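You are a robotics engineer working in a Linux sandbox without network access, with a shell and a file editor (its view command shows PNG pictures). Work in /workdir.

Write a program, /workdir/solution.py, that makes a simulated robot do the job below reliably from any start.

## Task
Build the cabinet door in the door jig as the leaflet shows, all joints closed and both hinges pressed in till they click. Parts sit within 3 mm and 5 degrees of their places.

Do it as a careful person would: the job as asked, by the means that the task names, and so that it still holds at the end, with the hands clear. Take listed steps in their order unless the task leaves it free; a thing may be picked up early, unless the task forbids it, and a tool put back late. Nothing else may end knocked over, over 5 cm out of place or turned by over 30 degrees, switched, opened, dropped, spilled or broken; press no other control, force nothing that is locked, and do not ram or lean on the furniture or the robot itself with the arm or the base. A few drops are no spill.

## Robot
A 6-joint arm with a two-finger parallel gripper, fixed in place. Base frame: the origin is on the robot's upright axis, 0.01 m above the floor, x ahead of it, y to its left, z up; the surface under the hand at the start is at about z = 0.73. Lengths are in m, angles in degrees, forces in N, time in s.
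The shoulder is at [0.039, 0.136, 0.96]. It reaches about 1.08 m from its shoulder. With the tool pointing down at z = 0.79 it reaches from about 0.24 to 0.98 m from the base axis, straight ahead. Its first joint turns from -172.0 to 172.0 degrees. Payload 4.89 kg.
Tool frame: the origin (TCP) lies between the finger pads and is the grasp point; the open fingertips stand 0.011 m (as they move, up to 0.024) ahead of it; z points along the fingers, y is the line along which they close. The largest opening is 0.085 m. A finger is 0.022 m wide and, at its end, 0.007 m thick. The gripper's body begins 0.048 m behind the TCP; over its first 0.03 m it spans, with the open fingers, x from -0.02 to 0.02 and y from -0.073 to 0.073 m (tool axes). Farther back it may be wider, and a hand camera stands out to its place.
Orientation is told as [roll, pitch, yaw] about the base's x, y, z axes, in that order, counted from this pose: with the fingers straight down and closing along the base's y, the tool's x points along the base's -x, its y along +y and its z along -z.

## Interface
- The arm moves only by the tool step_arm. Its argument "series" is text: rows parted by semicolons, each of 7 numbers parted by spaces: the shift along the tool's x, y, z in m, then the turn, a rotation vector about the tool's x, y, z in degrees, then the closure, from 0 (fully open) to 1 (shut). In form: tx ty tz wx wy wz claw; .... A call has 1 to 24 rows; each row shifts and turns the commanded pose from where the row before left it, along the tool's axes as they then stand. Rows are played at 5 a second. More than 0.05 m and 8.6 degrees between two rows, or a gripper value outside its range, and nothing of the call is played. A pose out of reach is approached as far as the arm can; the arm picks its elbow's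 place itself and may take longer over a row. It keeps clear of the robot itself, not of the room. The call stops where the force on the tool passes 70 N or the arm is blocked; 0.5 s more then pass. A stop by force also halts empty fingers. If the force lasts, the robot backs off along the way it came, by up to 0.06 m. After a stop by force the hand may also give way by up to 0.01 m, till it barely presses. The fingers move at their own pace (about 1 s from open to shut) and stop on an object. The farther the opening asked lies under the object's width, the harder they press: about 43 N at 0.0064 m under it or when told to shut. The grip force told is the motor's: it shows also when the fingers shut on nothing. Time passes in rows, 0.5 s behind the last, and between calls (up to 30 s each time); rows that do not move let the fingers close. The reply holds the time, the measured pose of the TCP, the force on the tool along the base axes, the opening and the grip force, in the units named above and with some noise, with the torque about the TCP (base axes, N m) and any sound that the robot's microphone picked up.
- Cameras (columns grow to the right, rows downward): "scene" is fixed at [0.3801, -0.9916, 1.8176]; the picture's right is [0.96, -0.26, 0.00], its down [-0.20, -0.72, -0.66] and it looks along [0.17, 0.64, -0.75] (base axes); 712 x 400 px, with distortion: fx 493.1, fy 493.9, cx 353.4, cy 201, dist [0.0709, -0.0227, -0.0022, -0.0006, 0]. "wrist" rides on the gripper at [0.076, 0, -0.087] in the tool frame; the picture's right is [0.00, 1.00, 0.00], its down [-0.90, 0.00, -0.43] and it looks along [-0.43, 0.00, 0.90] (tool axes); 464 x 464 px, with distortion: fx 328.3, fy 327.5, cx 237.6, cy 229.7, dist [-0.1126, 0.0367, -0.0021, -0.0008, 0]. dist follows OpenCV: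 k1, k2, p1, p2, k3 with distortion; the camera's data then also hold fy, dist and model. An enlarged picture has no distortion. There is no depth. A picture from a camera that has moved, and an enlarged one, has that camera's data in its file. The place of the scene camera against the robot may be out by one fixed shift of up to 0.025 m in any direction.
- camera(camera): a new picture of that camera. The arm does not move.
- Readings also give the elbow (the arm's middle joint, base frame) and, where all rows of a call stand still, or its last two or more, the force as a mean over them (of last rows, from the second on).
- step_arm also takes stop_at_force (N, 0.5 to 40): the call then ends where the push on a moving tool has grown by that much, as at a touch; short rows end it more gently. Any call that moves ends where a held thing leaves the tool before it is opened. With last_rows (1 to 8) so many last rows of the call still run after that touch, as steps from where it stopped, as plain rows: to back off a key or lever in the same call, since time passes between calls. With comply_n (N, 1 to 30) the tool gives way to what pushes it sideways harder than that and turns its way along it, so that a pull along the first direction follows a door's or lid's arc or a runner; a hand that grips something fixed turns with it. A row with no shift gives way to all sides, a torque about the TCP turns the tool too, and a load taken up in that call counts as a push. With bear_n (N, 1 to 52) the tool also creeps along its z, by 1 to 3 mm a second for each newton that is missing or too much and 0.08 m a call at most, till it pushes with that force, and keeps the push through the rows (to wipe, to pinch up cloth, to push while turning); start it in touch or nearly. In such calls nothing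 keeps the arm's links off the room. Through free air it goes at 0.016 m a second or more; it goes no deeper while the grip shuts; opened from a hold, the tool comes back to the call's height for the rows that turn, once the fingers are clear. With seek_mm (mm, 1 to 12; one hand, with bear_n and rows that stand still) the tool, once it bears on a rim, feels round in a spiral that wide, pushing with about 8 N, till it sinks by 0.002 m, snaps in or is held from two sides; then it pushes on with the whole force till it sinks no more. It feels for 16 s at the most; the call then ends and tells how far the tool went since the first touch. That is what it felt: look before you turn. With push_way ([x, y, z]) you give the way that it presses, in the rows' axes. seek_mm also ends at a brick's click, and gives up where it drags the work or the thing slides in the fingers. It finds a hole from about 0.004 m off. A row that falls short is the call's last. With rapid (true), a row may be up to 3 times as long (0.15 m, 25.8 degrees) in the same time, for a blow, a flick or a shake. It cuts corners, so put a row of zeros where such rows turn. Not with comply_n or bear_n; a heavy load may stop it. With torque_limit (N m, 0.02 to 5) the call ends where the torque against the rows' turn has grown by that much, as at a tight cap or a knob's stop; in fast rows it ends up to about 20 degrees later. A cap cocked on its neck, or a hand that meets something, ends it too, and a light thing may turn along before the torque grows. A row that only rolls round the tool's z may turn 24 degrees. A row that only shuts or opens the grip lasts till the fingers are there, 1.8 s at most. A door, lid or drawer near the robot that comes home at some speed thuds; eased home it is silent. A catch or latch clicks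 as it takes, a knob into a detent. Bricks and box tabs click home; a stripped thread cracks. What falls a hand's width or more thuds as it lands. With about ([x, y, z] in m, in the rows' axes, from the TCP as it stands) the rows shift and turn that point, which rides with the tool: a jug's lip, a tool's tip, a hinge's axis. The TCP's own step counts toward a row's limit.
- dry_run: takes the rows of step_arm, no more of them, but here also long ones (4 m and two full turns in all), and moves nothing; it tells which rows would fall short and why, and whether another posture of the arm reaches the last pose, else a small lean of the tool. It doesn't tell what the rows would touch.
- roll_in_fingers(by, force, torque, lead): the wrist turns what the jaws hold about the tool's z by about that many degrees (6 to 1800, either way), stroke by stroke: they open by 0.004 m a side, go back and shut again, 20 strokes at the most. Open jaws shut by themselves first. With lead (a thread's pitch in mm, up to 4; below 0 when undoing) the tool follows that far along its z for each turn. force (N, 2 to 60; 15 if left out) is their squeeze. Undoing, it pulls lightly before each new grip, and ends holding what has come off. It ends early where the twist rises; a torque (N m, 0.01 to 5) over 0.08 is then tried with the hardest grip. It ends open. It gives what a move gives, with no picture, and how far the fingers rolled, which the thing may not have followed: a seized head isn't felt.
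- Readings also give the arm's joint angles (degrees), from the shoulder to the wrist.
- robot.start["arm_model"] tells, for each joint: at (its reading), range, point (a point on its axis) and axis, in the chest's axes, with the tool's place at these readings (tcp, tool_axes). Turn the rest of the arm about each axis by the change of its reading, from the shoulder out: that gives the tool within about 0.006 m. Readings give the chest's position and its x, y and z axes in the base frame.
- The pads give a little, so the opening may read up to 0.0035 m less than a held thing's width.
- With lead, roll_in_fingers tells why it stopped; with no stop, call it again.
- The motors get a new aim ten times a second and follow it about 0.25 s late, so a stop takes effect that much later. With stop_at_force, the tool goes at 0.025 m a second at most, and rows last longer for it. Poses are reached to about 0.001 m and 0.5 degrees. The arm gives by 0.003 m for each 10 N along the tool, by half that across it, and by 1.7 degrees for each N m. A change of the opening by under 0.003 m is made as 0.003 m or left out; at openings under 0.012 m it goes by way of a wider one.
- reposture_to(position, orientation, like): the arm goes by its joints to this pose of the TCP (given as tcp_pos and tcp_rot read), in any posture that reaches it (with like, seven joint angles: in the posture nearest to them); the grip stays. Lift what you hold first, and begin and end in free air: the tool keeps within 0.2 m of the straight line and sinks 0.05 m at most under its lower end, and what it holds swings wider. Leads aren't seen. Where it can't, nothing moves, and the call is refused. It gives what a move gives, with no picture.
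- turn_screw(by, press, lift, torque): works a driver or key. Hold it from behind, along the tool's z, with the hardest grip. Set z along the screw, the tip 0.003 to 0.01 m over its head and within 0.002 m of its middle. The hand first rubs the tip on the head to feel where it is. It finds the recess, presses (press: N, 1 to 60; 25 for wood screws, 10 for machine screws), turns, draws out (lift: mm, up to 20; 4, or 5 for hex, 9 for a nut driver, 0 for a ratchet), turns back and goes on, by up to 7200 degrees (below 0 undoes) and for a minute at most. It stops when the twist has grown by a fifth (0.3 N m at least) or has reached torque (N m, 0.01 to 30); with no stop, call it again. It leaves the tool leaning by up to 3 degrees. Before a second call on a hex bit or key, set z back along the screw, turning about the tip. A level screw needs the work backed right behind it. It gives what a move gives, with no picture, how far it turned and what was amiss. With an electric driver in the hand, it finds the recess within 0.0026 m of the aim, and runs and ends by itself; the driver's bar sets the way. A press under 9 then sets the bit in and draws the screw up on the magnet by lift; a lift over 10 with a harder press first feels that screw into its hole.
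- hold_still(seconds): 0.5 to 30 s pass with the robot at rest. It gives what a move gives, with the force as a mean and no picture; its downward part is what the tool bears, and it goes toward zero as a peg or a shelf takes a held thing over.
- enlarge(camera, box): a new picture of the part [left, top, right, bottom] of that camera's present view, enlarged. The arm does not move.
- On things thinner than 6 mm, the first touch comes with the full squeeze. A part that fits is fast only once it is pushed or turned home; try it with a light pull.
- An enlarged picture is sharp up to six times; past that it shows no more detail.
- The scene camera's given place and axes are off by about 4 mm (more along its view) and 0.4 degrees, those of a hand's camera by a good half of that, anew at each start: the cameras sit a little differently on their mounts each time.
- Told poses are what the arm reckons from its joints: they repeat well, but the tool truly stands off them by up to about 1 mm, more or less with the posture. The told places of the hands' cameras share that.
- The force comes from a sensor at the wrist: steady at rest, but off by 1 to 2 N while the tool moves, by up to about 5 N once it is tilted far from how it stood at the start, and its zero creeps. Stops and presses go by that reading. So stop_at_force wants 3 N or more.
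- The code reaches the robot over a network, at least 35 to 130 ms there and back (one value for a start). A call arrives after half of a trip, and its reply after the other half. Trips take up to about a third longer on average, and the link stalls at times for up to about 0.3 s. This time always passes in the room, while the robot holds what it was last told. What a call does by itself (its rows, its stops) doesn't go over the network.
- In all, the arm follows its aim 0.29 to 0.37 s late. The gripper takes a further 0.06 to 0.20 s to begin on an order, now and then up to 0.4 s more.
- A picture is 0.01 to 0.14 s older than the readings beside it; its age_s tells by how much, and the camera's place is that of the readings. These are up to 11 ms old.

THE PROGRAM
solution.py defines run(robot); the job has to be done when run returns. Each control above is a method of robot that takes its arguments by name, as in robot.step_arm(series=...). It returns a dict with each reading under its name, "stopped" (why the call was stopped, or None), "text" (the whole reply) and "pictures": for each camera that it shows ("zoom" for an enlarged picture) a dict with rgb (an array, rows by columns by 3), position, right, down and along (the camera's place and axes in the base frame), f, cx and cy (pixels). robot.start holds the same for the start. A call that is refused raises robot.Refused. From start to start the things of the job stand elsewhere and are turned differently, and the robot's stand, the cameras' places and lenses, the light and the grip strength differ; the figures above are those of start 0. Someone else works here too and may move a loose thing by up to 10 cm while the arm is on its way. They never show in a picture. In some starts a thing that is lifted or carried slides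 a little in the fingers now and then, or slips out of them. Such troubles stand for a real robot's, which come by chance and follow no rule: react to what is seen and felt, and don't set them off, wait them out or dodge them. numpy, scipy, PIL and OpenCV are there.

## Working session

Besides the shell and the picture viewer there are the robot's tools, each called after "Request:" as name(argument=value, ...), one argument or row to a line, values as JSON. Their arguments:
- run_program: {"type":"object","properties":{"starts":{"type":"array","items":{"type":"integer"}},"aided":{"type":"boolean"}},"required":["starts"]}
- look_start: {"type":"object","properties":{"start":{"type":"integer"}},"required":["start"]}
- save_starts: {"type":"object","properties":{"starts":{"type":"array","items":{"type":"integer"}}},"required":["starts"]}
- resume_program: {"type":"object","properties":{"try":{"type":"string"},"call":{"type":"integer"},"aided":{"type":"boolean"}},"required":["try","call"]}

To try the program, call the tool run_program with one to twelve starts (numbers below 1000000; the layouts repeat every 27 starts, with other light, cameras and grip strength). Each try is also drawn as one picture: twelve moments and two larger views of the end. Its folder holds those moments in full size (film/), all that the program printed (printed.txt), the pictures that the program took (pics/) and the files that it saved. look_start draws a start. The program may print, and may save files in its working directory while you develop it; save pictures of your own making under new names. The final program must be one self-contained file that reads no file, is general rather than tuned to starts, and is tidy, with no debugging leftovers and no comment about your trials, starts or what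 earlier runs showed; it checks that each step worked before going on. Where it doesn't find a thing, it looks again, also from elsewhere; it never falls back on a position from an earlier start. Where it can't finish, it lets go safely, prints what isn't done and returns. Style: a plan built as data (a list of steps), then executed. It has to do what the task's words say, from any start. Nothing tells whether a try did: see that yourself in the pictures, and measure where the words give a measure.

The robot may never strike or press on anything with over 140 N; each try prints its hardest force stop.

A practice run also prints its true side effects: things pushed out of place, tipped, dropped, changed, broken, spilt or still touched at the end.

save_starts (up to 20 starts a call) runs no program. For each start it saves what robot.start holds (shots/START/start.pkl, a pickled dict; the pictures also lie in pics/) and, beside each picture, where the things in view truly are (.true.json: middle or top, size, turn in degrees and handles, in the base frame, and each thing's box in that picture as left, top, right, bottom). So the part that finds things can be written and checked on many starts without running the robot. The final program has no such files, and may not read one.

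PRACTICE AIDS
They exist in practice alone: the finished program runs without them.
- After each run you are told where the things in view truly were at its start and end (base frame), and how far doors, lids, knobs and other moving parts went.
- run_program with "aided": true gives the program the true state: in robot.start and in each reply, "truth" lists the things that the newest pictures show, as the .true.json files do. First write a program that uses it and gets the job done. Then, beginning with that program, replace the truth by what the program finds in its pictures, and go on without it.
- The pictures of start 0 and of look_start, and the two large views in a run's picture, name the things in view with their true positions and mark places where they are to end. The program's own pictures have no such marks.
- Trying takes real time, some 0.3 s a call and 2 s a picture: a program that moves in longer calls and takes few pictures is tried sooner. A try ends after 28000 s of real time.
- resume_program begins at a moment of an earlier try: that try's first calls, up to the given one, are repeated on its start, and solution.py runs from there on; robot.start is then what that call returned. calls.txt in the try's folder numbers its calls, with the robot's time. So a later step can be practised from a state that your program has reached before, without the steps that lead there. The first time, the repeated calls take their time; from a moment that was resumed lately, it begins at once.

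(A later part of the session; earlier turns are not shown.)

```bash
cd /workdir && cat src/j_hands.py
```

```text
# ---------------------------------------------------------------- taking and putting

Hold = namedtuple("Hold", "grip twin rock opening start goal cost")
Drag = namedtuple("Drag", "tool gap vector")
SMALL_PARTS = END_RAIL, CENTER_RAIL, SLAT, HINGE
DOOR = Shape("room for the door", PALE, [block(400, 40, (0, 250))], spacing=30)
ROUND_THE_DOOR = Shape("room to work on the door", PALE, [block(440, (-70, 400), (-12, 250))], spacing=60)
SLIDES = ([(size * np.sin(way), size * np.cos(way), 0) for size in (5, 10) for way in np.arange(8) * np.pi / 4]
          + [(0, down, side * angle) for down in (0, 5) for side in (1, -1) for angle in (4, 9, 16)])


class Worker(Bench):
    """Takes loose parts up, keeps an eye on them in the hand and puts them down."""

    def __init__(self, robot):
        super().__init__(robot)
        self.taken_from = self.in_hand = self.last_support = self.doubted = None
        self.rack_drawn, self.laid_aside = 0.0, []

    # ---- choosing a hold

    def way_in(self, room, place, grip, wider=0.0):
        """(cost, opening, pose to start from) for taking a part at this place, or None."""
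        tool = place @ grip.tool
        if tool[2, 2] > -0.3 or room.clearance(tool, grip.width) < 1.2 * MM:
            return None
        for cost, spare in enumerate((18, 12, 8, 5)):
            opening = grip.width + spare * MM + wider
            for back in (-tool[:3, 2], -place[:3, :3] @ grip.inward, Z):
                path = [moved(tool, back * distance) for distance in (0, 0.015, 0.035, 0.06)]
                if room.passes(path, opening + 2 * MM, None, 1.2 * MM):
                    return cost + self.strain(tool), opening, path[-1]
        return None

    def strain(self, tool):
        """Grows from 0 as the arm nears the limits of its joints."""
        kinematics = self.arm.kinematics
        q = kinematics.angles(tool)
        return 2 * ramp(np.minimum(q - kinematics.low, kinematics.high - q), 10, 0).sum()

    def best_hold(self, thing, goal_for=lambda grip: (0, None), place=None, limit=np.inf, extra=()):
        """The best way to take the thing, or None. goal_for(grip) gives (cost, the thing's goal) or None."""
        room, place = self.room([thing], extra), thing.pose if place is None else place
        best, rocks = None, [(np.eye(4), 0)] + [(rock, 1) for rock in ROCKING.get(thing.shape, ())]
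        for grip in grips_for(thing.shape):
            if grip.cost >= limit:
                break
            ending = goal_for(grip)
            for twin, (rock, rocked) in itertools.product(thing.shape.twins, rocks) if ending else ():
                cost, gripped = grip.cost + ending[0] + 2 * rocked, place @ twin @ rock
                if cost >= limit or rocked and (grip.width > 0.03 or gripped[2, 2] < max(0.9, place[2, 2])):
                    continue
                entry = self.way_in(room, gripped, grip, 0.024 * rocked)
                if entry and cost + entry[0] < limit:
                    limit = cost + entry[0]
                    best = Hold(grip, twin, rock, *entry[1:], ending[1], limit)
        return best

    def free_places(self, thing):
        """Poses in which the thing would lie well clear of all else on the bench: the two handiest for each turn."""
        rack, = self.all(SLAT_BLOCK)
        reserved = [Thing(SLAT_BLOCK, rack.pose @ shift(y=y)) for y in (-0.15, 0.15)] + [Thing(ROUND_THE_DOOR, self.jig.pose)]
        others, places = self.room([thing], reserved).things, []
        postures = [T for T in resting_poses(thing.shape)[:3] if thing.shape is HINGE or abs(T[2, 1]) > 0.9]
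        for posture, yaw in itertools.product(postures, heading(self.jig.pose[:3, 0]) + np.arange(0, 360, 30)):
            turned, spots = turn(Z, yaw) @ shift(*-apply(posture, thing.shape.middle)[:2]) @ posture, []
            for x, y in itertools.product(np.arange(0.45, 0.9, 0.035), np.arange(-0.6, 0.6, 0.035)):
                place = moved(turned, (x, y, self.level))
                if self.overhang(apply(place, thing.shape.corners)) < 0 and (gap := box_gap(boxes_of(thing, place), others)) > 0.015:
                    spots.append((np.linalg.norm(place[:3, 3] - thing.middle) - 12 * gap + 2 * abs(np.hypot(x, y) - 0.68), place))
            places += [place for _, place in sorted(spots, key=lambda pair: pair[0])[:8:7]]
        return places

    def onto(self, thing, places):
        """The goal_for of best_hold for putting the thing down at the first that will do of these (cost, place)."""
        room = self.room(without=[thing])

        def goal_for(grip):
            for cost, place in places:
                for tipped, release in enumerate(tippings(thing.shape, place)):
                    if entry := self.way_in(room, release, grip):
                        return cost + entry[0] + 2 * bool(tipped), place
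            return None

        return remembered(goal_for)

    def covering(self, shape, place, but=None):
        """The loose small parts that are in the way of lifting a shape from this place, the highest first."""
        def blocks(other):
            gaps = [box_gap(boxes((shape.solids, moved(place, up * MM * Z))), boxes_of(other)) for up in (0, 6, 14, 25, 45)]
            return min(gaps) < min(gaps[0], 0) - 2 * MM

        return sorted((other for other in self.loose(*SMALL_PARTS) if other is not but and blocks(other)), key=lambda other: -other.middle[2])

    # ---- taking

    def refresh(self, thing):
        """Look at a loose part from close by."""
        shape, up = thing.shape, thing.pose[2, :3]
        two_ways = {END_RAIL: True, PLAIN_STILE: up[2] < 0.8, HINGE_STILE: up[1] > -0.8}.get(shape)
        sides = [side * (thing.pose @ GROOVES[shape])[:3, 0] for side in (1, -1) if two_ways]
        if two_ways and abs(sides[0][2]) > 0.8:
            sides = [side * thing.pose[:3, 1] for side in (1, -1)]
        views = self.look_at(thing, 2, max(0.2, 1.6 * shape.radius), sides)
        axes = [Y] * bool(two_ways and not thing.groove_seen) + [X, Z] * (shape is HINGE_STILE)
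        places = [thing.pose] + [thing.pose @ turn(axis, 180) for axis in axes]
        tried = [self.fitted(shape, place, views, reaches, instead=thing) for place in places for reaches in (FINE, COARSE + FINE[4:])]
        found, likeness = max(tried, key=lambda pair: pair[1])
        if likeness < believable(shape):
            self.refuted.append((shape, thing.pose))
            self.lose(thing, "is not where it was")
        thing.pose = found.pose
        if two_ways and (shape is not HINGE_STILE or thing.pose[2, 1] > 0.5):
            if shape is not END_RAIL:
                views = self.look_at(thing, 2, 0.17, sides, enlarged=False)
            self.note_groove(thing, self.eye.groove_true(thing, views, self.things))

    @staticmethod
    def note_groove(board, evidence):
        """Add up what speaks for the side of a board's groove, and change sides if more speaks against it."""
        if board.groove_seen + evidence < 0:
            board.pose = board.pose @ turn(Y, 180)
        board.groove_seen = abs(board.groove_seen + evidence)

    def touch_down(self, way, free, force):
        """Edge along a way till the fingertips press with this force, against the reading in free air."""
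        arm = self.arm
        for _ in range(4):
            arm.go(moved(arm.aim, 1.2 * MM * way), rest=2)
            if (free - arm.force) @ way > force:
                return

    def grasp(self, thing, hold):
        arm, grip, shape = self.arm, hold.grip, thing.shape
        thing.pose = thing.pose @ hold.twin
        arm.opening = hold.opening
        self.travel(hold.start)
        found, likeness = self.fitted(shape, thing.pose, self.snap(), FINE, instead=thing, leeway=spread(0.7, 0.5))
        if likeness > 0.7 * believable(shape) and mismatch(shape, found.pose, thing.pose) < 4 * MM:
            thing.pose = found.pose
        elif thing is not self.doubted:
            self.doubted = thing
            raise Setback(f"the {shape.name} is not seen under the fingers")
        self.doubted = None
        tool = thing.pose @ hold.rock @ grip.tool
        arm.go(between(arm.aim, tool, 0.4))
        if not arm.go(tool, 4 * MM, rest=1, stop_at_force=10) and apart(arm.at, tool)[0] > 2 * MM:
            arm.go(hold.start)
            raise Setback(f"the fingers met something beside the {shape.name}")
        if shape is SLAT and grip.width > 0.02:
            arm.wait()
            self.touch_down(tool[:3, 2], arm.force, 1.5)
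        arm.set_opening(0)
        if not -4 * MM < arm.gap - grip.width < 2 * MM:
            arm.set_opening(max(hold.opening, arm.gap + 4 * MM))
            arm.go(hold.start)
            raise Setback(f"the fingers missed the {shape.name}")
        self.grip, self.taken_from = grip, thing.pose
        thing.pose, thing.held = inv(arm.at) @ thing.pose @ hold.rock, True
        thing.pose = self.in_hand = moved(thing.pose, -Y * (thing.pose @ grip.tool)[1, 3])
        self.last_support = 1.0

    def take(self, thing, hold):
        self.grasp(thing, hold)
        arm, room, load = self.arm, self.room(), boxes_of(thing)
        path = []
        for height in (0, 3, 8, 16, 30, 45, 55, *range(70, 220, 15)):
            clearance = room.clearance(tool := moved(arm.aim, height * MM * Z), arm.gap, load)
            if height > 3 and clearance < -0.02:
                break
            path.append(tool)
            if height >= 55 and clearance > 3 * MM:
                break
        arm.play(path)
        self.check_hold()

    # ---- holding

    def bands(self):
        """The held part's edge points in sight, parted into bands of the picture that are worth enlarging."""
        thing, camera = self.held, CAMERA @ self.eye.mount
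        points = thing.shape.points[~thing.shape.hides(apply(inv(thing.pose), camera[:3, 3]), thing.shape.points)]
        local = apply(inv(camera) @ thing.pose, points)
        flat = local[:, :2] / np.maximum(local[:, 2:], 0.01)
        seen = np.abs(flat).max(1) < 0.68
        points, rows = points[seen], flat[seen, 1]
        count = np.ceil(np.ptp(rows) / 0.5)
        band = np.minimum((rows - rows.min()) * count // np.ptp(rows), count - 1)
        return [apply(thing.place(self.arm.at), points[band == i]) for i in np.unique(band)]

    def sight_held(self, views):
        """Measure how the part sits in the fingers; it may have slid or turned between the pads."""
        thing, closing = self.held, np.abs(self.grip.tool[:3, 1])
        scene = [other for other in self.things if other is not thing]
        pads = shift(z=15 * MM)

        def tried(x, z, angle):
            start = shift(x * MM, 0, z * MM) @ pads @ turn(Y, angle) @ inv(pads) @ self.in_hand
            trial = Thing(thing.shape, start, held=True)
            self.eye.fit([trial], views, scene, FINE, {trial: spread(2 - 1.4 * closing, 0.3 + 1.2 * closing)})
            support = self.eye.joint_support(trial, views, scene)
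            return support - 0.005 * np.linalg.norm((x, z, angle)), support, start, trial.pose

        tries = [tried(0, 0, 0)]
        if tries[0][1] < self.last_support - 0.06:
            tries += [tried(*slide) for slide in SLIDES]
        _, self.last_support, self.in_hand, thing.pose = max(tries, key=lambda result: result[0])

    def held_corners(self):
        return apply(self.arm.at, self.held.corners)

    # ---- putting down

    def let_go(self, spare=10 * MM):
        """Open the fingers and draw them back."""
        thing, arm = self.held, self.arm
        thing.pose, thing.held = arm.at @ thing.pose, False
        arm.set_opening(min(OPEN, max(self.grip.width, arm.gap) + spare))
        arm.play([arm.aim @ shift(z=-back * MM) for back in (4, 10, 18, 30, 50)], rest=2)

    def put_down(self, place):
        thing, arm, room = self.held, self.arm, self.room()
        release = next((T for T in tippings(thing.shape, place) if self.way_in(room, T, self.grip)), place)
        self.travel(moved(release, 0.04 * Z) @ inv(thing.pose))
        self.sight_held(self.snap() + [self.side_view(self.held_corners())])
        arm.go(moved(release, 0.016 * Z) @ inv(thing.pose), 0.015, rest=2)
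        arm.feed(-Z, [(10, 3), (10, 1.5)], 5)
        self.check_hold()
        self.let_go()
        if release is not place:
            thing.pose = place

    # ---- dragging

    def touches(self, thing):
        """(tool pose, opening) with the fingertips on top of the thing, the steadiest first."""
        own, size = boxes_of(thing), np.ptp(thing.shape.corners, axis=0)
        along = thing.pose[:3, size.argmax()]
        for share, gap, pitch, yaw in itertools.product((0, 0.2, -0.2, 0.35, -0.35), (0.045, 0), (0, 10, -10, 22, -22, 35, -35), (90, -90, 0, 180)):
            if gap and (thing.shape is HINGE or yaw % 180 == 0 or abs(share) > 0.3):
                continue
            tool = moved(tool_down(heading(along) + yaw, pitch), thing.middle + share * size.max() * along + 0.06 * Z)
            tool = tool @ shift(z=-finger_reach(gap))
            for _ in range(6):
                tool = moved(tool, -Z * (left := box_gap(carried(hand_boxes(round(gap / MM)), tool), own)))
            if left < 0.5 * MM:
                yield tool, gap

    def best_drag(self, thing, goal_for):
        """The first straight leg of the shortest way to drag a thing to where it is easily taken, or None."""
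        room, touches, door = self.room([thing]), list(self.touches(thing)), Thing(DOOR, self.jig.pose)
        grid = 0.015 * turn(Z, heading(thing.pose[:3, np.ptp(thing.shape.corners, axis=0).argmax()]))[:3, :2]
        least = min(box_gap(boxes_of(thing), room.things), 0) - 1.5 * MM
        farthest = max(0, self.overhang(thing.middle[None])) + 0.01

        def fits(vector, gap=least):
            place = moved(thing.pose, vector)
            return box_gap(boxes_of(thing, place), room.things) > gap and self.overhang(thing.middle[None] + vector) < farthest

        def touch_at(vectors):
            vectors = [*vectors, vectors[0] + 0.04 * Z, vectors[-1] + 0.04 * Z]
            return next(((tool, gap) for tool, gap in touches if room.passes((moved(tool, v) for v in vectors), gap, None, 2 * MM)), None)

        ways, queue = {(0, 0): []}, [(0, 0)]
        for cell in itertools.islice(queue, 900):
            vector = grid @ cell
            if len(ways[cell]) > 1 and fits(vector, 0.015) and self.best_hold(thing, goal_for, moved(thing.pose, vector), 3.5, [door]):
                legs = [np.linspace(np.zeros(3), end, 2 * len(ways[cell])) for end in ways[cell][::-1]]
                return next((Drag(*touch, leg[-1]) for leg in legs if all(map(fits, leg)) and (touch := touch_at(leg))), None)
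            for step in (1, 0), (-1, 0), (0, 1), (0, -1), (1, 1), (1, -1), (-1, 1), (-1, -1):
                if (new := (cell[0] + step[0], cell[1] + step[1])) not in ways:
                    ways[new] = ways[cell] + [grid @ new]
                    queue += [new] if fits(grid @ new) and touch_at([grid @ new]) else []
        return None

    def drag(self, thing, drag):
        """Press the fingertips lightly on the thing and draw it along."""
        arm = self.arm
        arm.opening = drag.gap
        self.travel(moved(drag.tool, 0.04 * Z))
        free = arm.force
        if not arm.feed(-Z, [(32, 4), (18, 1.5)], 6) and apart(arm.at, drag.tool)[0] < 8 * MM:
            self.touch_down(-Z, free, 6)
            before = arm.at[:3, 3]
            arm.feed(unit(drag.vector), [(np.linalg.norm(drag.vector) / MM, 5)], 25)
            thing.pose = moved(thing.pose, (arm.at[:3, 3] - before) * [1, 1, 0])
        arm.go(moved(arm.aim, 0.04 * Z), 0.015)

    def racked(self):
        """The slats that stand in the slat block."""
        rack, = self.all(SLAT_BLOCK)
        return [slat for slat in self.loose(SLAT) if box_gap(boxes_of(slat), boxes_of(rack)) < -9 * MM]

    def strays(self, *shapes):
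        """The loose parts, less the slats in their block."""
        racked = self.racked()
        return [part for part in self.loose(*shapes) if part not in racked]

    def slide_rack(self):
        """Draw the slat block near while some of its slats are out of reach, and slide it back afterwards."""
        rack, = self.all(SLAT_BLOCK)
        slats = self.racked()
        inward = -rack.pose[:3, 1] * np.sign(rack.pose[:3, 1] @ rack.middle)

        def in_reach(drawn, spare):
            def reached(slat):
                tools = [moved(slat.pose, (drawn - self.rack_drawn) * inward) @ grip.tool for grip in grips_for(SLAT)]
                return any(self.arm.kinematics.angles(tool, -spare) is not None for tool in tools if tool[2, 2] < -0.99)
            return all(map(reached, slats))

        length = next((drawn for drawn in np.arange(0, 0.13, 0.01) if in_reach(drawn, 14 if drawn else 12)), 0.13) - self.rack_drawn
        if not slats or abs(length) < 8 * MM or in_reach(self.rack_drawn, 10) and not in_reach(0, 12):
            return
        handle = max(slats, key=lambda slat: slat.middle @ inward)
        self.refresh(handle)
        hold = self.best_hold(handle)
        if hold is None:
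            raise Setback("the slat block cannot be slid along")
        self.grasp(handle, hold)
        before = self.arm.at[:3, 3]
        self.arm.feed(inward * np.sign(length), [(abs(length) / MM, 5)], 25)
        self.arm.go(moved(self.arm.aim, -2 * MM * inward * np.sign(length)))
        gone = (self.arm.at[:3, 3] - before) @ inward
        self.let_go()
        self.rack_drawn += gone
        for thing in {rack, *slats} - {handle}:
            thing.pose = moved(thing.pose, gone * inward)
        views = self.look_at(rack, 2, 0.33)
        self.eye.fit(slats, views, self.things, COARSE, {slat: spread((5, 3, 0.5), (0.3, 0.3, 2)) for slat in slats})
        if np.median([self.eye.likeness(slat, views, self.things) for slat in slats]) < believable(SLAT):
            self.lose(handle, "did not take its block along")
```

```bash
cd /workdir && cat src/k_build.py
```

```text
# ---------------------------------------------------------------- building

HOVER = 5
FAIR_COST = 6
LEANS = np.arange(-3.6, 3.7, 0.2)


class Builder(Worker):
    """Puts the parts into their seats."""

    def __init__(self, robot):
        super().__init__(robot)
        self.target = None

    def seated(self, name):
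        return next((thing for thing in self.things if thing.seat is SEATS[name]), None)

    # ---- fetching

    def coast(self, seat, grip_tool, gap, room):
        """How far (mm) before the seat the hand has to stop with this grip, or None if that is too far."""
        place, way = self.jig.pose @ seat.pose, self.jig.pose[:3, :3] @ seat.way
        for left in (*np.arange(0, seat.coast, 4), seat.coast):
            last = moved(place, -way * left * MM) @ grip_tool
            beyond = moved(last, way * (4 if left < seat.coast else 0) * MM)
            if room.passes([beyond, last @ shift(z=-0.025), last @ shift(z=-0.05)], gap + 5 * MM, None, 1 * MM):
                return left
        return None

    def into(self, seat, thing):
        """The goal_for of best_hold for a seat. Grips that keep the joint out of the camera's sight cost more."""
        place, way = self.jig.pose @ seat.pose, self.jig.pose[:3, :3] @ seat.way
        joint = apply(self.jig.pose, np.mean(list(seat.joints.values()), 0) * MM)
        room = self.room(without=[thing])

        def goal_for(grip):
            hovers = [moved(place, -way * (seat.stroke + out) * MM) @ grip.tool for out in (HOVER, 25)]
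            left = self.coast(seat, grip.tool, grip.width, room) if room.passes(hovers, grip.width, None, 2 * MM) else None
            if left is None:
                return None
            sight = unit(apply(inv(hovers[0] @ CAMERA), joint))[1]
            if seat.shape in (PLAIN_STILE, HINGE_STILE, HINGE):
                blind = grip.tool[:3, 0] @ grip.tool[:3, 3] > 0.01
            else:
                blind = ramp(sight, 0.3, 0.5) + ramp(-sight, 0.45, 0.6)
            return self.strain(hovers[0]) + 3 * blind + left / 100, place

        return remembered(goal_for)

    def goals(self, thing):
        """The goal_for of each empty seat that the thing fits, and of the detours to it."""
        seats = [seat for seat in SEATS.values() if seat.shape is thing.shape and not self.seated(seat.name)]
        return [self.into(seat, thing) for seat in seats[:2] + DETOURS.get(thing.shape, [])]

    def asides(self, thing, limit=np.inf):
        """The goal_for for laying the thing where it can be taken on at a cost under the limit.

        With no limit, two more follow, each for laying it where the one before can take it.
        """
        goals, places = self.goals(thing), self.free_places(thing)
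        for _ in range(1 if limit < np.inf else 3):
            holds = [[self.best_hold(thing, goal_for, place, limit=2 * FAIR_COST) for goal_for in goals] for place in places]
            rated = [(np.mean([hold.cost if hold else 2 * FAIR_COST for hold in row]), place)
                     for row, place in zip(holds, places) if any(row)]
            goals = [self.onto(thing, sorted((pair for pair in rated if pair[0] < limit), key=lambda pair: pair[0]))]
            yield goals[0]

    def move_aside(self, thing, limit=np.inf, waiting=()):
        """(part, hold) for laying the thing aside, or for first laying aside what hinders that; or None."""
        hindering = self.covering(thing.shape, thing.pose, but=thing)
        if not set(hindering) - set(waiting) and self.laid_aside.count(thing) < 6 and self.best_hold(thing):
            for goal_for in self.asides(thing, limit):
                if hold := self.best_hold(thing, goal_for):
                    return thing, hold
        gaps = {other: box_gap(boxes_of(thing), boxes_of(other)) for other in self.strays(*SMALL_PARTS) if other is not thing}
        for other in hindering + [other for other in sorted(gaps, key=gaps.get) if gaps[other] < 0.02]:
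            if other not in waiting and (move := self.move_aside(other, waiting=(thing, *waiting))):
                return move
        return None

    def door_gap(self, part):
        return box_gap(boxes_of(part), boxes((DOOR.solids, self.jig.pose)), 0.1)

    def cramped(self, part, limit):
        """Whether the part lies where the door will stand, or so near it that taking it would cost over the limit."""
        gap = self.door_gap(part)
        return gap < 0 or gap < 0.1 and not self.best_hold(part, limit=limit, extra=[Thing(DOOR, self.jig.pose)])

    def best_part(self, seat):
        """(part, hold) for the seat. Parts in the door's way go first, then stray slats, then the far ones."""
        def rank(choice):
            part, hold = choice
            stray = part.shape is SLAT and part not in self.racked()
            distance = np.linalg.norm(part.middle[:2]) if part in self.racked() else 0
            return self.door_gap(part) >= 0, not stray, hold.cost - 200 * distance

        holds = [(part, self.best_hold(part, self.into(seat, part))) for part in self.loose(seat.shape)
                 if not self.covering(part.shape, part.pose, but=part)]
        return min((choice for choice in holds if choice[1]), key=rank, default=(None, None))

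    def drag_free(self, thing):
        """A drag toward where the thing can be taken for its seat or to be laid aside, or None."""
        goals = self.goals(thing) + list(self.asides(thing))
        return self.best_drag(thing, lambda grip: any(goal_for(grip) for goal_for in goals) and (0, None))

    def make_room(self, seat, but):
        """(part, hold or drag) for clearing the door's room of a part, or None."""
        for part in sorted(self.strays(*SMALL_PARTS), key=lambda part: -part.middle[2]):
            in_the_way = self.door_gap(part) < 0
            if part is not but and (in_the_way or part.shape is not seat.shape and self.cramped(part, 3)):
                if move := self.move_aside(part):
                    return move
                trapped = in_the_way or part.shape in (SLAT, HINGE) and self.cramped(part, FAIR_COST)
                if trapped and self.laid_aside.count(part) < 4 and (drag := self.drag_free(part)):
                    return part, drag
        return None

    def next_move(self, seat):
        """(part, hold or drag, the seat it goes to or None) for the next thing to do toward filling the seat."""
        choices = ((*self.best_part(target), target) for target in [seat, *DETOURS.get(seat.shape, ())])
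        part, hold, target = next((choice for choice in choices if choice[1]), (None, None, None))
        if move := self.make_room(seat, but=part):
            return *move, None
        cost = hold.cost if hold else np.inf
        for other in self.strays(seat.shape) if cost > FAIR_COST else ():
            if move := self.move_aside(other, cost - 1.5):
                return *move, None
        if hold:
            return part, hold, target
        for part in self.strays(seat.shape):
            for other in self.covering(part.shape, part.pose, but=part) + [part]:
                if drag := self.drag_free(other):
                    return other, drag, None
        return self.loose(seat.shape)[0], None, None

    def fetch(self, seat):
        """Take a part for the seat, after laying aside what is in the way or lies awkwardly."""
        if seat.shape is SLAT:
            self.slide_rack()
        seen = []
        for _ in range(30):
            thing, means, self.target = self.next_move(seat)
            if thing not in seen:
                self.refresh(thing)
                seen.append(thing)
                continue
            if means is None:
                self.lose(thing, "cannot be gripped as it lies")
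            if isinstance(means, Drag):
                self.drag(thing, means)
            else:
                self.take(thing, means)
                if self.target:
                    return
                self.put_down(means.goal)
            self.laid_aside.append(thing)
            seen.clear()
        raise Setback(f"no {seat.shape.name} came to lie handy")

    # ---- lining up

    def aim_for(self, seat):
        """Where the seat is now, by the parts that receive it."""
        frames = [self.seated(name).pose @ inv(SEATS[name].pose) for name in seat.joints]
        if len(frames) == 1:
            return frames[0] @ seat.pose
        drawn = np.array(list(seat.joints.values())) * MM
        errors = np.array([apply(inv(self.jig.pose) @ T, point) for T, point in zip(frames, drawn)]) - drawn
        slant = np.polyfit(drawn[:, 0], errors[:, 1], 1)[0]
        errors[:, 1] -= slant * (drawn[:, 0] - seat.pose[0, 3])
        return self.jig.pose @ shift(*(errors.min(0) + errors.max(0)) / 2) @ seat.pose @ turn(Z, np.degrees(slant))

    def sight_door(self, views):
        """Fit the frame built so far, and set the fixed camera's view right against the hand camera's.

        Returns what turns true poses into those that the arm reckons in this posture.
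        """
        built = [thing for thing in self.things if thing.seat and thing.shape not in (SLAT, HINGE)]
        leeway = {thing: spread((0.7, 0.45, 0.2), 0.12) for thing in built} | {self.jig: FIXED}

        def lean_by(degrees):
            for thing in self.things:
                if thing.seat and thing is not self.jig:
                    thing.pose = self.jig.pose @ turn(X, degrees) @ thing.seat.pose
            return sum(self.eye.support(thing, views, self.things) for thing in built if thing.shape is HINGE_STILE)

        lean_by(max(LEANS, key=lean_by) if self.seated("hinge stile") else 0)
        off = self.eye.fit(built, views, self.things, FINE, leeway, sway=spread(0.6, 0.1))
        camera, side = self.eye.camera(views[0]), views[-1]
        reckoned = camera @ inv(off[views[0].stand]) @ inv(camera)
        side.told = reckoned @ side.told @ off[SIDE_STAND]
        return reckoned

    def line_up(self, seat, nudge):
        """Bring the held part just before its seat, seeing it with the parts that receive it. Returns its goal."""
        thing, arm = self.held, self.arm
        way = self.jig.pose[:3, :3] @ seat.way
        drawn = np.array(list(seat.joints.values())) * MM
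        tips = apply(inv(seat.pose), drawn + seat.way * seat.stroke * MM)
        tolerance = (0.8 if seat.shape is SLAT else 0.45) * MM
        for attempt in range(5):
            joints = [apply(self.jig.pose, point + block(50, 24, 40).corners) for point in drawn]
            views = self.snap(*self.bands(), *joints) + [self.side_view(np.vstack([self.held_corners(), *joints]))]
            place = self.sight_door(views) @ self.aim_for(seat) @ nudge
            self.sight_held(views)
            if seat.shape is END_RAIL and self.eye.groove_true(thing, views, self.things) < -0.5:
                self.put_back()
                self.note_groove(thing, -thing.groove_seen - 1)
                raise Setback("the rail was held with its groove outward")
            hover = moved(place, -way * (seat.stroke + HOVER) * MM)
            miss = apply(hover, tips) - apply(thing.place(arm.at), tips)
            aside = np.linalg.norm(np.cross(miss, way), axis=1).max()
            if aside < tolerance * (1 + attempt / 3) and np.abs(miss @ way).max() < 1.5 * MM:
                break
            arm.settle(hover @ inv(thing.pose), apply(thing.pose, tips), way, 0.7 * tolerance)
            self.check_hold()
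        return place

    # ---- joining

    def lower(self, seat, nudge):
        """Try to slide the held part down into its seat. True if it may be let go."""
        thing, arm = self.held, self.arm
        place = self.line_up(seat, nudge)
        start, force, torque = arm.aim, arm.force, arm.torque
        coast = self.coast(seat, inv(thing.pose), self.grip.width, self.room())
        coast = seat.coast if coast is None else coast

        def left():
            return (thing.place(arm.at)[2, 3] - place[2, 3]) / MM

        length = left() - coast + (0 if coast else 4)
        entry = min(length, HOVER + 6)
        landing = 0 if coast else 8
        arm.feed(-Z, [(entry, 1.5), (length - entry - landing, 4), (landing, 1.5)], 4 if seat.coast else 8)
        arm.wait()
        self.check_hold()
        hangs_free = np.linalg.norm(arm.force - force) < 3 and np.linalg.norm(arm.torque - torque) < 0.2
        if left() < coast + 2 and (hangs_free or not coast):
            return True
        arm.go(start, 6 * MM, rest=2)
        return False

    def press(self, seat, nudge):
        """Try to push the held hinge into its bore till it clicks, following the door as it leans back."""
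        thing, arm, way = self.held, self.arm, self.jig.pose[:3, 1]
        tip = shift(y=seat.stroke * MM)
        lead = nudge @ shift(z=0.4 * MM) @ tip @ turn(X, -3.5) @ inv(tip)
        place = self.line_up(seat, lead)
        start, force, arm.heard = arm.aim, arm.force, ""

        def push():
            return (force - arm.force) @ way

        def advance(length):
            gone = ((arm.aim @ thing.pose)[:3, 3] - (start @ thing.pose)[:3, 3]) @ way + length * MM
            arm.go(moved(start @ thing.pose @ turn(X, -0.11 * push()), way * gone) @ inv(thing.pose), 2 * MM)

        arm.feed(way, [(42, 1.5)], 5)
        if (thing.place(arm.at)[:3, 3] - place[:3, 3]) @ way > 10 * MM:
            for _ in range(24):
                if "snap" in arm.heard or push() > 48 or arm.gap < 2 * MM:
                    break
                advance(3)
        for _ in range(20):
            if push() < 1.5:
                break
            advance(-np.clip(push() / 2, 2.5, 6))
        self.check_hold()
        if "snap" in arm.heard:
            upright = self.jig.pose @ seat.pose
            upright[2, 3] = (place @ inv(lead))[2, 3]
            arm.go(upright @ inv(thing.pose), 2 * MM, rest=2, stop_at_force=8)
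            return True
        arm.go(start, 3 * MM, rest=2)
        return False

    def install(self, name):
        """Fetch a part for this seat, join it and see that it sits there."""
        seat = SEATS[name]
        if not self.seated(name):
            if self.held and not self.target:
                self.put_down(self.taken_from)
            if not self.held:
                self.fetch(seat)
            thing, target, way = self.held, self.target, self.jig.pose[:3, :3] @ seat.way
            self.travel(moved(self.jig.pose @ target.pose, -way * (target.stroke + 25) * MM) @ inv(thing.pose))
            join = self.press if seat.shape is HINGE else self.lower
            if not any(join(target, nudge) for nudge in nudges(seat)):
                self.put_back()
                for rail, closing in itertools.product(map(self.seated, seat.joints), (X, Y)):
                    if rail.shape in (END_RAIL, CENTER_RAIL):
                        self.true_up(rail, closing)
                raise Setback(f"the {name} would not go in")
            self.let_go(5 * MM if abs(self.arm.at[2, 1]) > 0.7 else 12 * MM)
            thing.pose = self.jig.pose @ target.pose
            if target is not seat:
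                raise Setback(f"the {name} was set down to be gripped anew")
            thing.seat = seat
        self.inspect(self.seated(name))

    def put_back(self):
        """Put the held part down where it came from; a slat is laid flat on free bench."""
        if thing := self.held:
            places = self.free_places(thing) if thing.shape is SLAT else []
            ending = self.onto(thing, [(0, place) for place in places])(self.grip)
            self.put_down(ending[1] if ending else self.taken_from)

    # ---- checking

    def door_views(self, thing, seat, side=-Y):
        """Views of both cameras on a part of the door, with the frame round it."""
        views = self.look_at(thing, 1, max(0.22, 1.6 * thing.shape.radius), [self.jig.pose[:3, :3] @ side])
        joints = apply(self.jig.pose, np.array(list(seat.joints.values())) * MM)
        return views + [self.side_view(np.vstack([thing.corners, joints]))]

    def sight_joined(self, thing, seat, side):
        """Whether the part is seen in its seat; and if not, where it is seen on its way there, or None."""
        views, scene = self.door_views(thing, seat, side), [other for other in self.things if other is not thing]
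        home, way = self.sight_door(views) @ self.aim_for(seat), self.jig.pose[:3, :3] @ seat.way
        trials = [Thing(thing.shape, moved(home, -short * MM * way)) for short in np.arange(0, seat.stroke + 4, 4)]
        if thing.shape is SLAT:
            judge, least, lead = self.eye.topmost, 0.45, 0.3
        else:
            judge, least, lead = self.eye.joint_support, 0.53, 0.1
            for trial in trials:
                self.eye.fit([trial], views, scene, FINE, {trial: spread(1.5, 1)})
        merits = {trial: judge(trial, views, scene) for trial in trials}
        at_home = max([merits[trial] for trial in trials if mismatch(thing.shape, trial.pose, home) < 3.5 * MM], default=0)
        best = max(trials, key=merits.get)
        return at_home > max(least, merits[best] - lead), best.pose if merits[best] > least else None

    def inspect(self, thing):
        """See that the part sits in its seat. One that stands short of it counts as loose again."""
        seat, thing.seat, self.target, places = thing.seat, None, None, []
        for side in (-Y, X - Y, -X - Y):
            at_home, place = self.sight_joined(thing, seat, unit(side))
            if at_home:
                thing.seat = seat
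                return
            places += [] if place is None else [place]
        if not places:
            self.lose(thing, "is not in its seat")
        thing.pose = places[0]
        raise Setback(f"the {seat.name} has to be set in anew")

    def true_up(self, part, closing):
        """Stand a rail or the whole door upright between the fingers, closing along an axis, and press it down."""
        arm, part.pose = self.arm, self.jig.pose @ part.seat.pose
        top = part.shape.corners[part.shape.corners[:, 2] > part.shape.corners[:, 2].max() - 10 * MM]
        size = np.array([*np.ptp(top[:, :2], axis=0), np.ptp(part.shape.corners[:, 2])]) / MM
        room = self.room([part])
        grip = next((grip for grip in pinches(np.zeros(3), size, closing, -Z, {0: 0}, either_way({0: 0, 20: 0}), {14: 0})
                     if room.passes([part.pose @ grip.tool @ shift(z=-back) for back in (0, 0.05)], grip.width + 0.03, None, MM)), None)
        if grip is None:
            raise Setback(f"the hand cannot get at the top of the {part.seat.name}")
        tool, arm.opening = part.pose @ grip.tool, grip.width + 0.03
        self.travel(tool @ shift(z=-0.05))
        arm.go(tool, 4 * MM, rest=1, stop_at_force=10)
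        for opening in (grip.width + 0.02, grip.width + 0.011, grip.width + 0.006, 0):
            arm.set_opening(opening)
        arm.feed(-Z, [(15, 1.5)], 20)
        arm.wait()
        arm.go(moved(arm.aim, 0.3 * MM * max(arm.force[2], 0) * Z), 2 * MM, rest=2)
        for spare in (3, 7, 20):
            arm.set_opening(grip.width + spare * MM)
        arm.go(tool @ shift(z=-0.05), 0.01)

    def check_door(self):
        """See that the door stands upright with its joints closed; its top tells."""
        stile = self.seated("hinge stile")
        views = self.door_views(stile, stile.seat)
        reckoned = self.sight_door(views)
        seen = Thing(HINGE_STILE, reckoned @ stile.pose)
        self.eye.fit([seen], views, [other for other in self.things if other is not stile], COARSE[3:] + FINE, {seen: spread(3, 1)})
        off = mismatch(HINGE_STILE, seen.pose, reckoned @ self.jig.pose @ stile.seat.pose)
        if off > 2 * MM:
            self.true_up(stile, Y)
            raise Setback(f"the top of the door stood {off / MM:.1f} mm out and was trued up")

    # ---- setbacks

    def recover(self):
        """Get into a state from which a step can be tried again."""
        self.arm.wait(3)
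        self.check_hold()
        if self.last_seen is None:
            return
        seat = self.target and SEATS[self.target.name]
        if seat and np.linalg.norm((self.last_seen - apply(self.jig.pose @ seat.pose, seat.shape.middle))[:2]) < 0.012:
            fallen_in = Thing(seat.shape, self.jig.pose @ seat.pose)
            fallen_in.seat, self.last_seen = seat, None
            self.things.append(fallen_in)
        else:
            self.find_again()


def nudges(seat):
    """Small changes of the aim, in the part's frame, to try one after the other."""
    across = np.cross(seat.way, X)
    steps = [1.5 * across, -1.5 * across, 2 * X, -2 * X, 3 * across, -3 * across]
    if seat.shape is PLAIN_STILE:
        steps = [2 * X, -2 * X, 4 * X, -4 * X, *steps[:2]]
    turns = [turn(Z, 0.6), turn(Z, -0.6)] if seat.shape is HINGE_STILE else []
    return [np.eye(4), np.eye(4), *turns, *[shift(*step * MM) for step in steps]]
```

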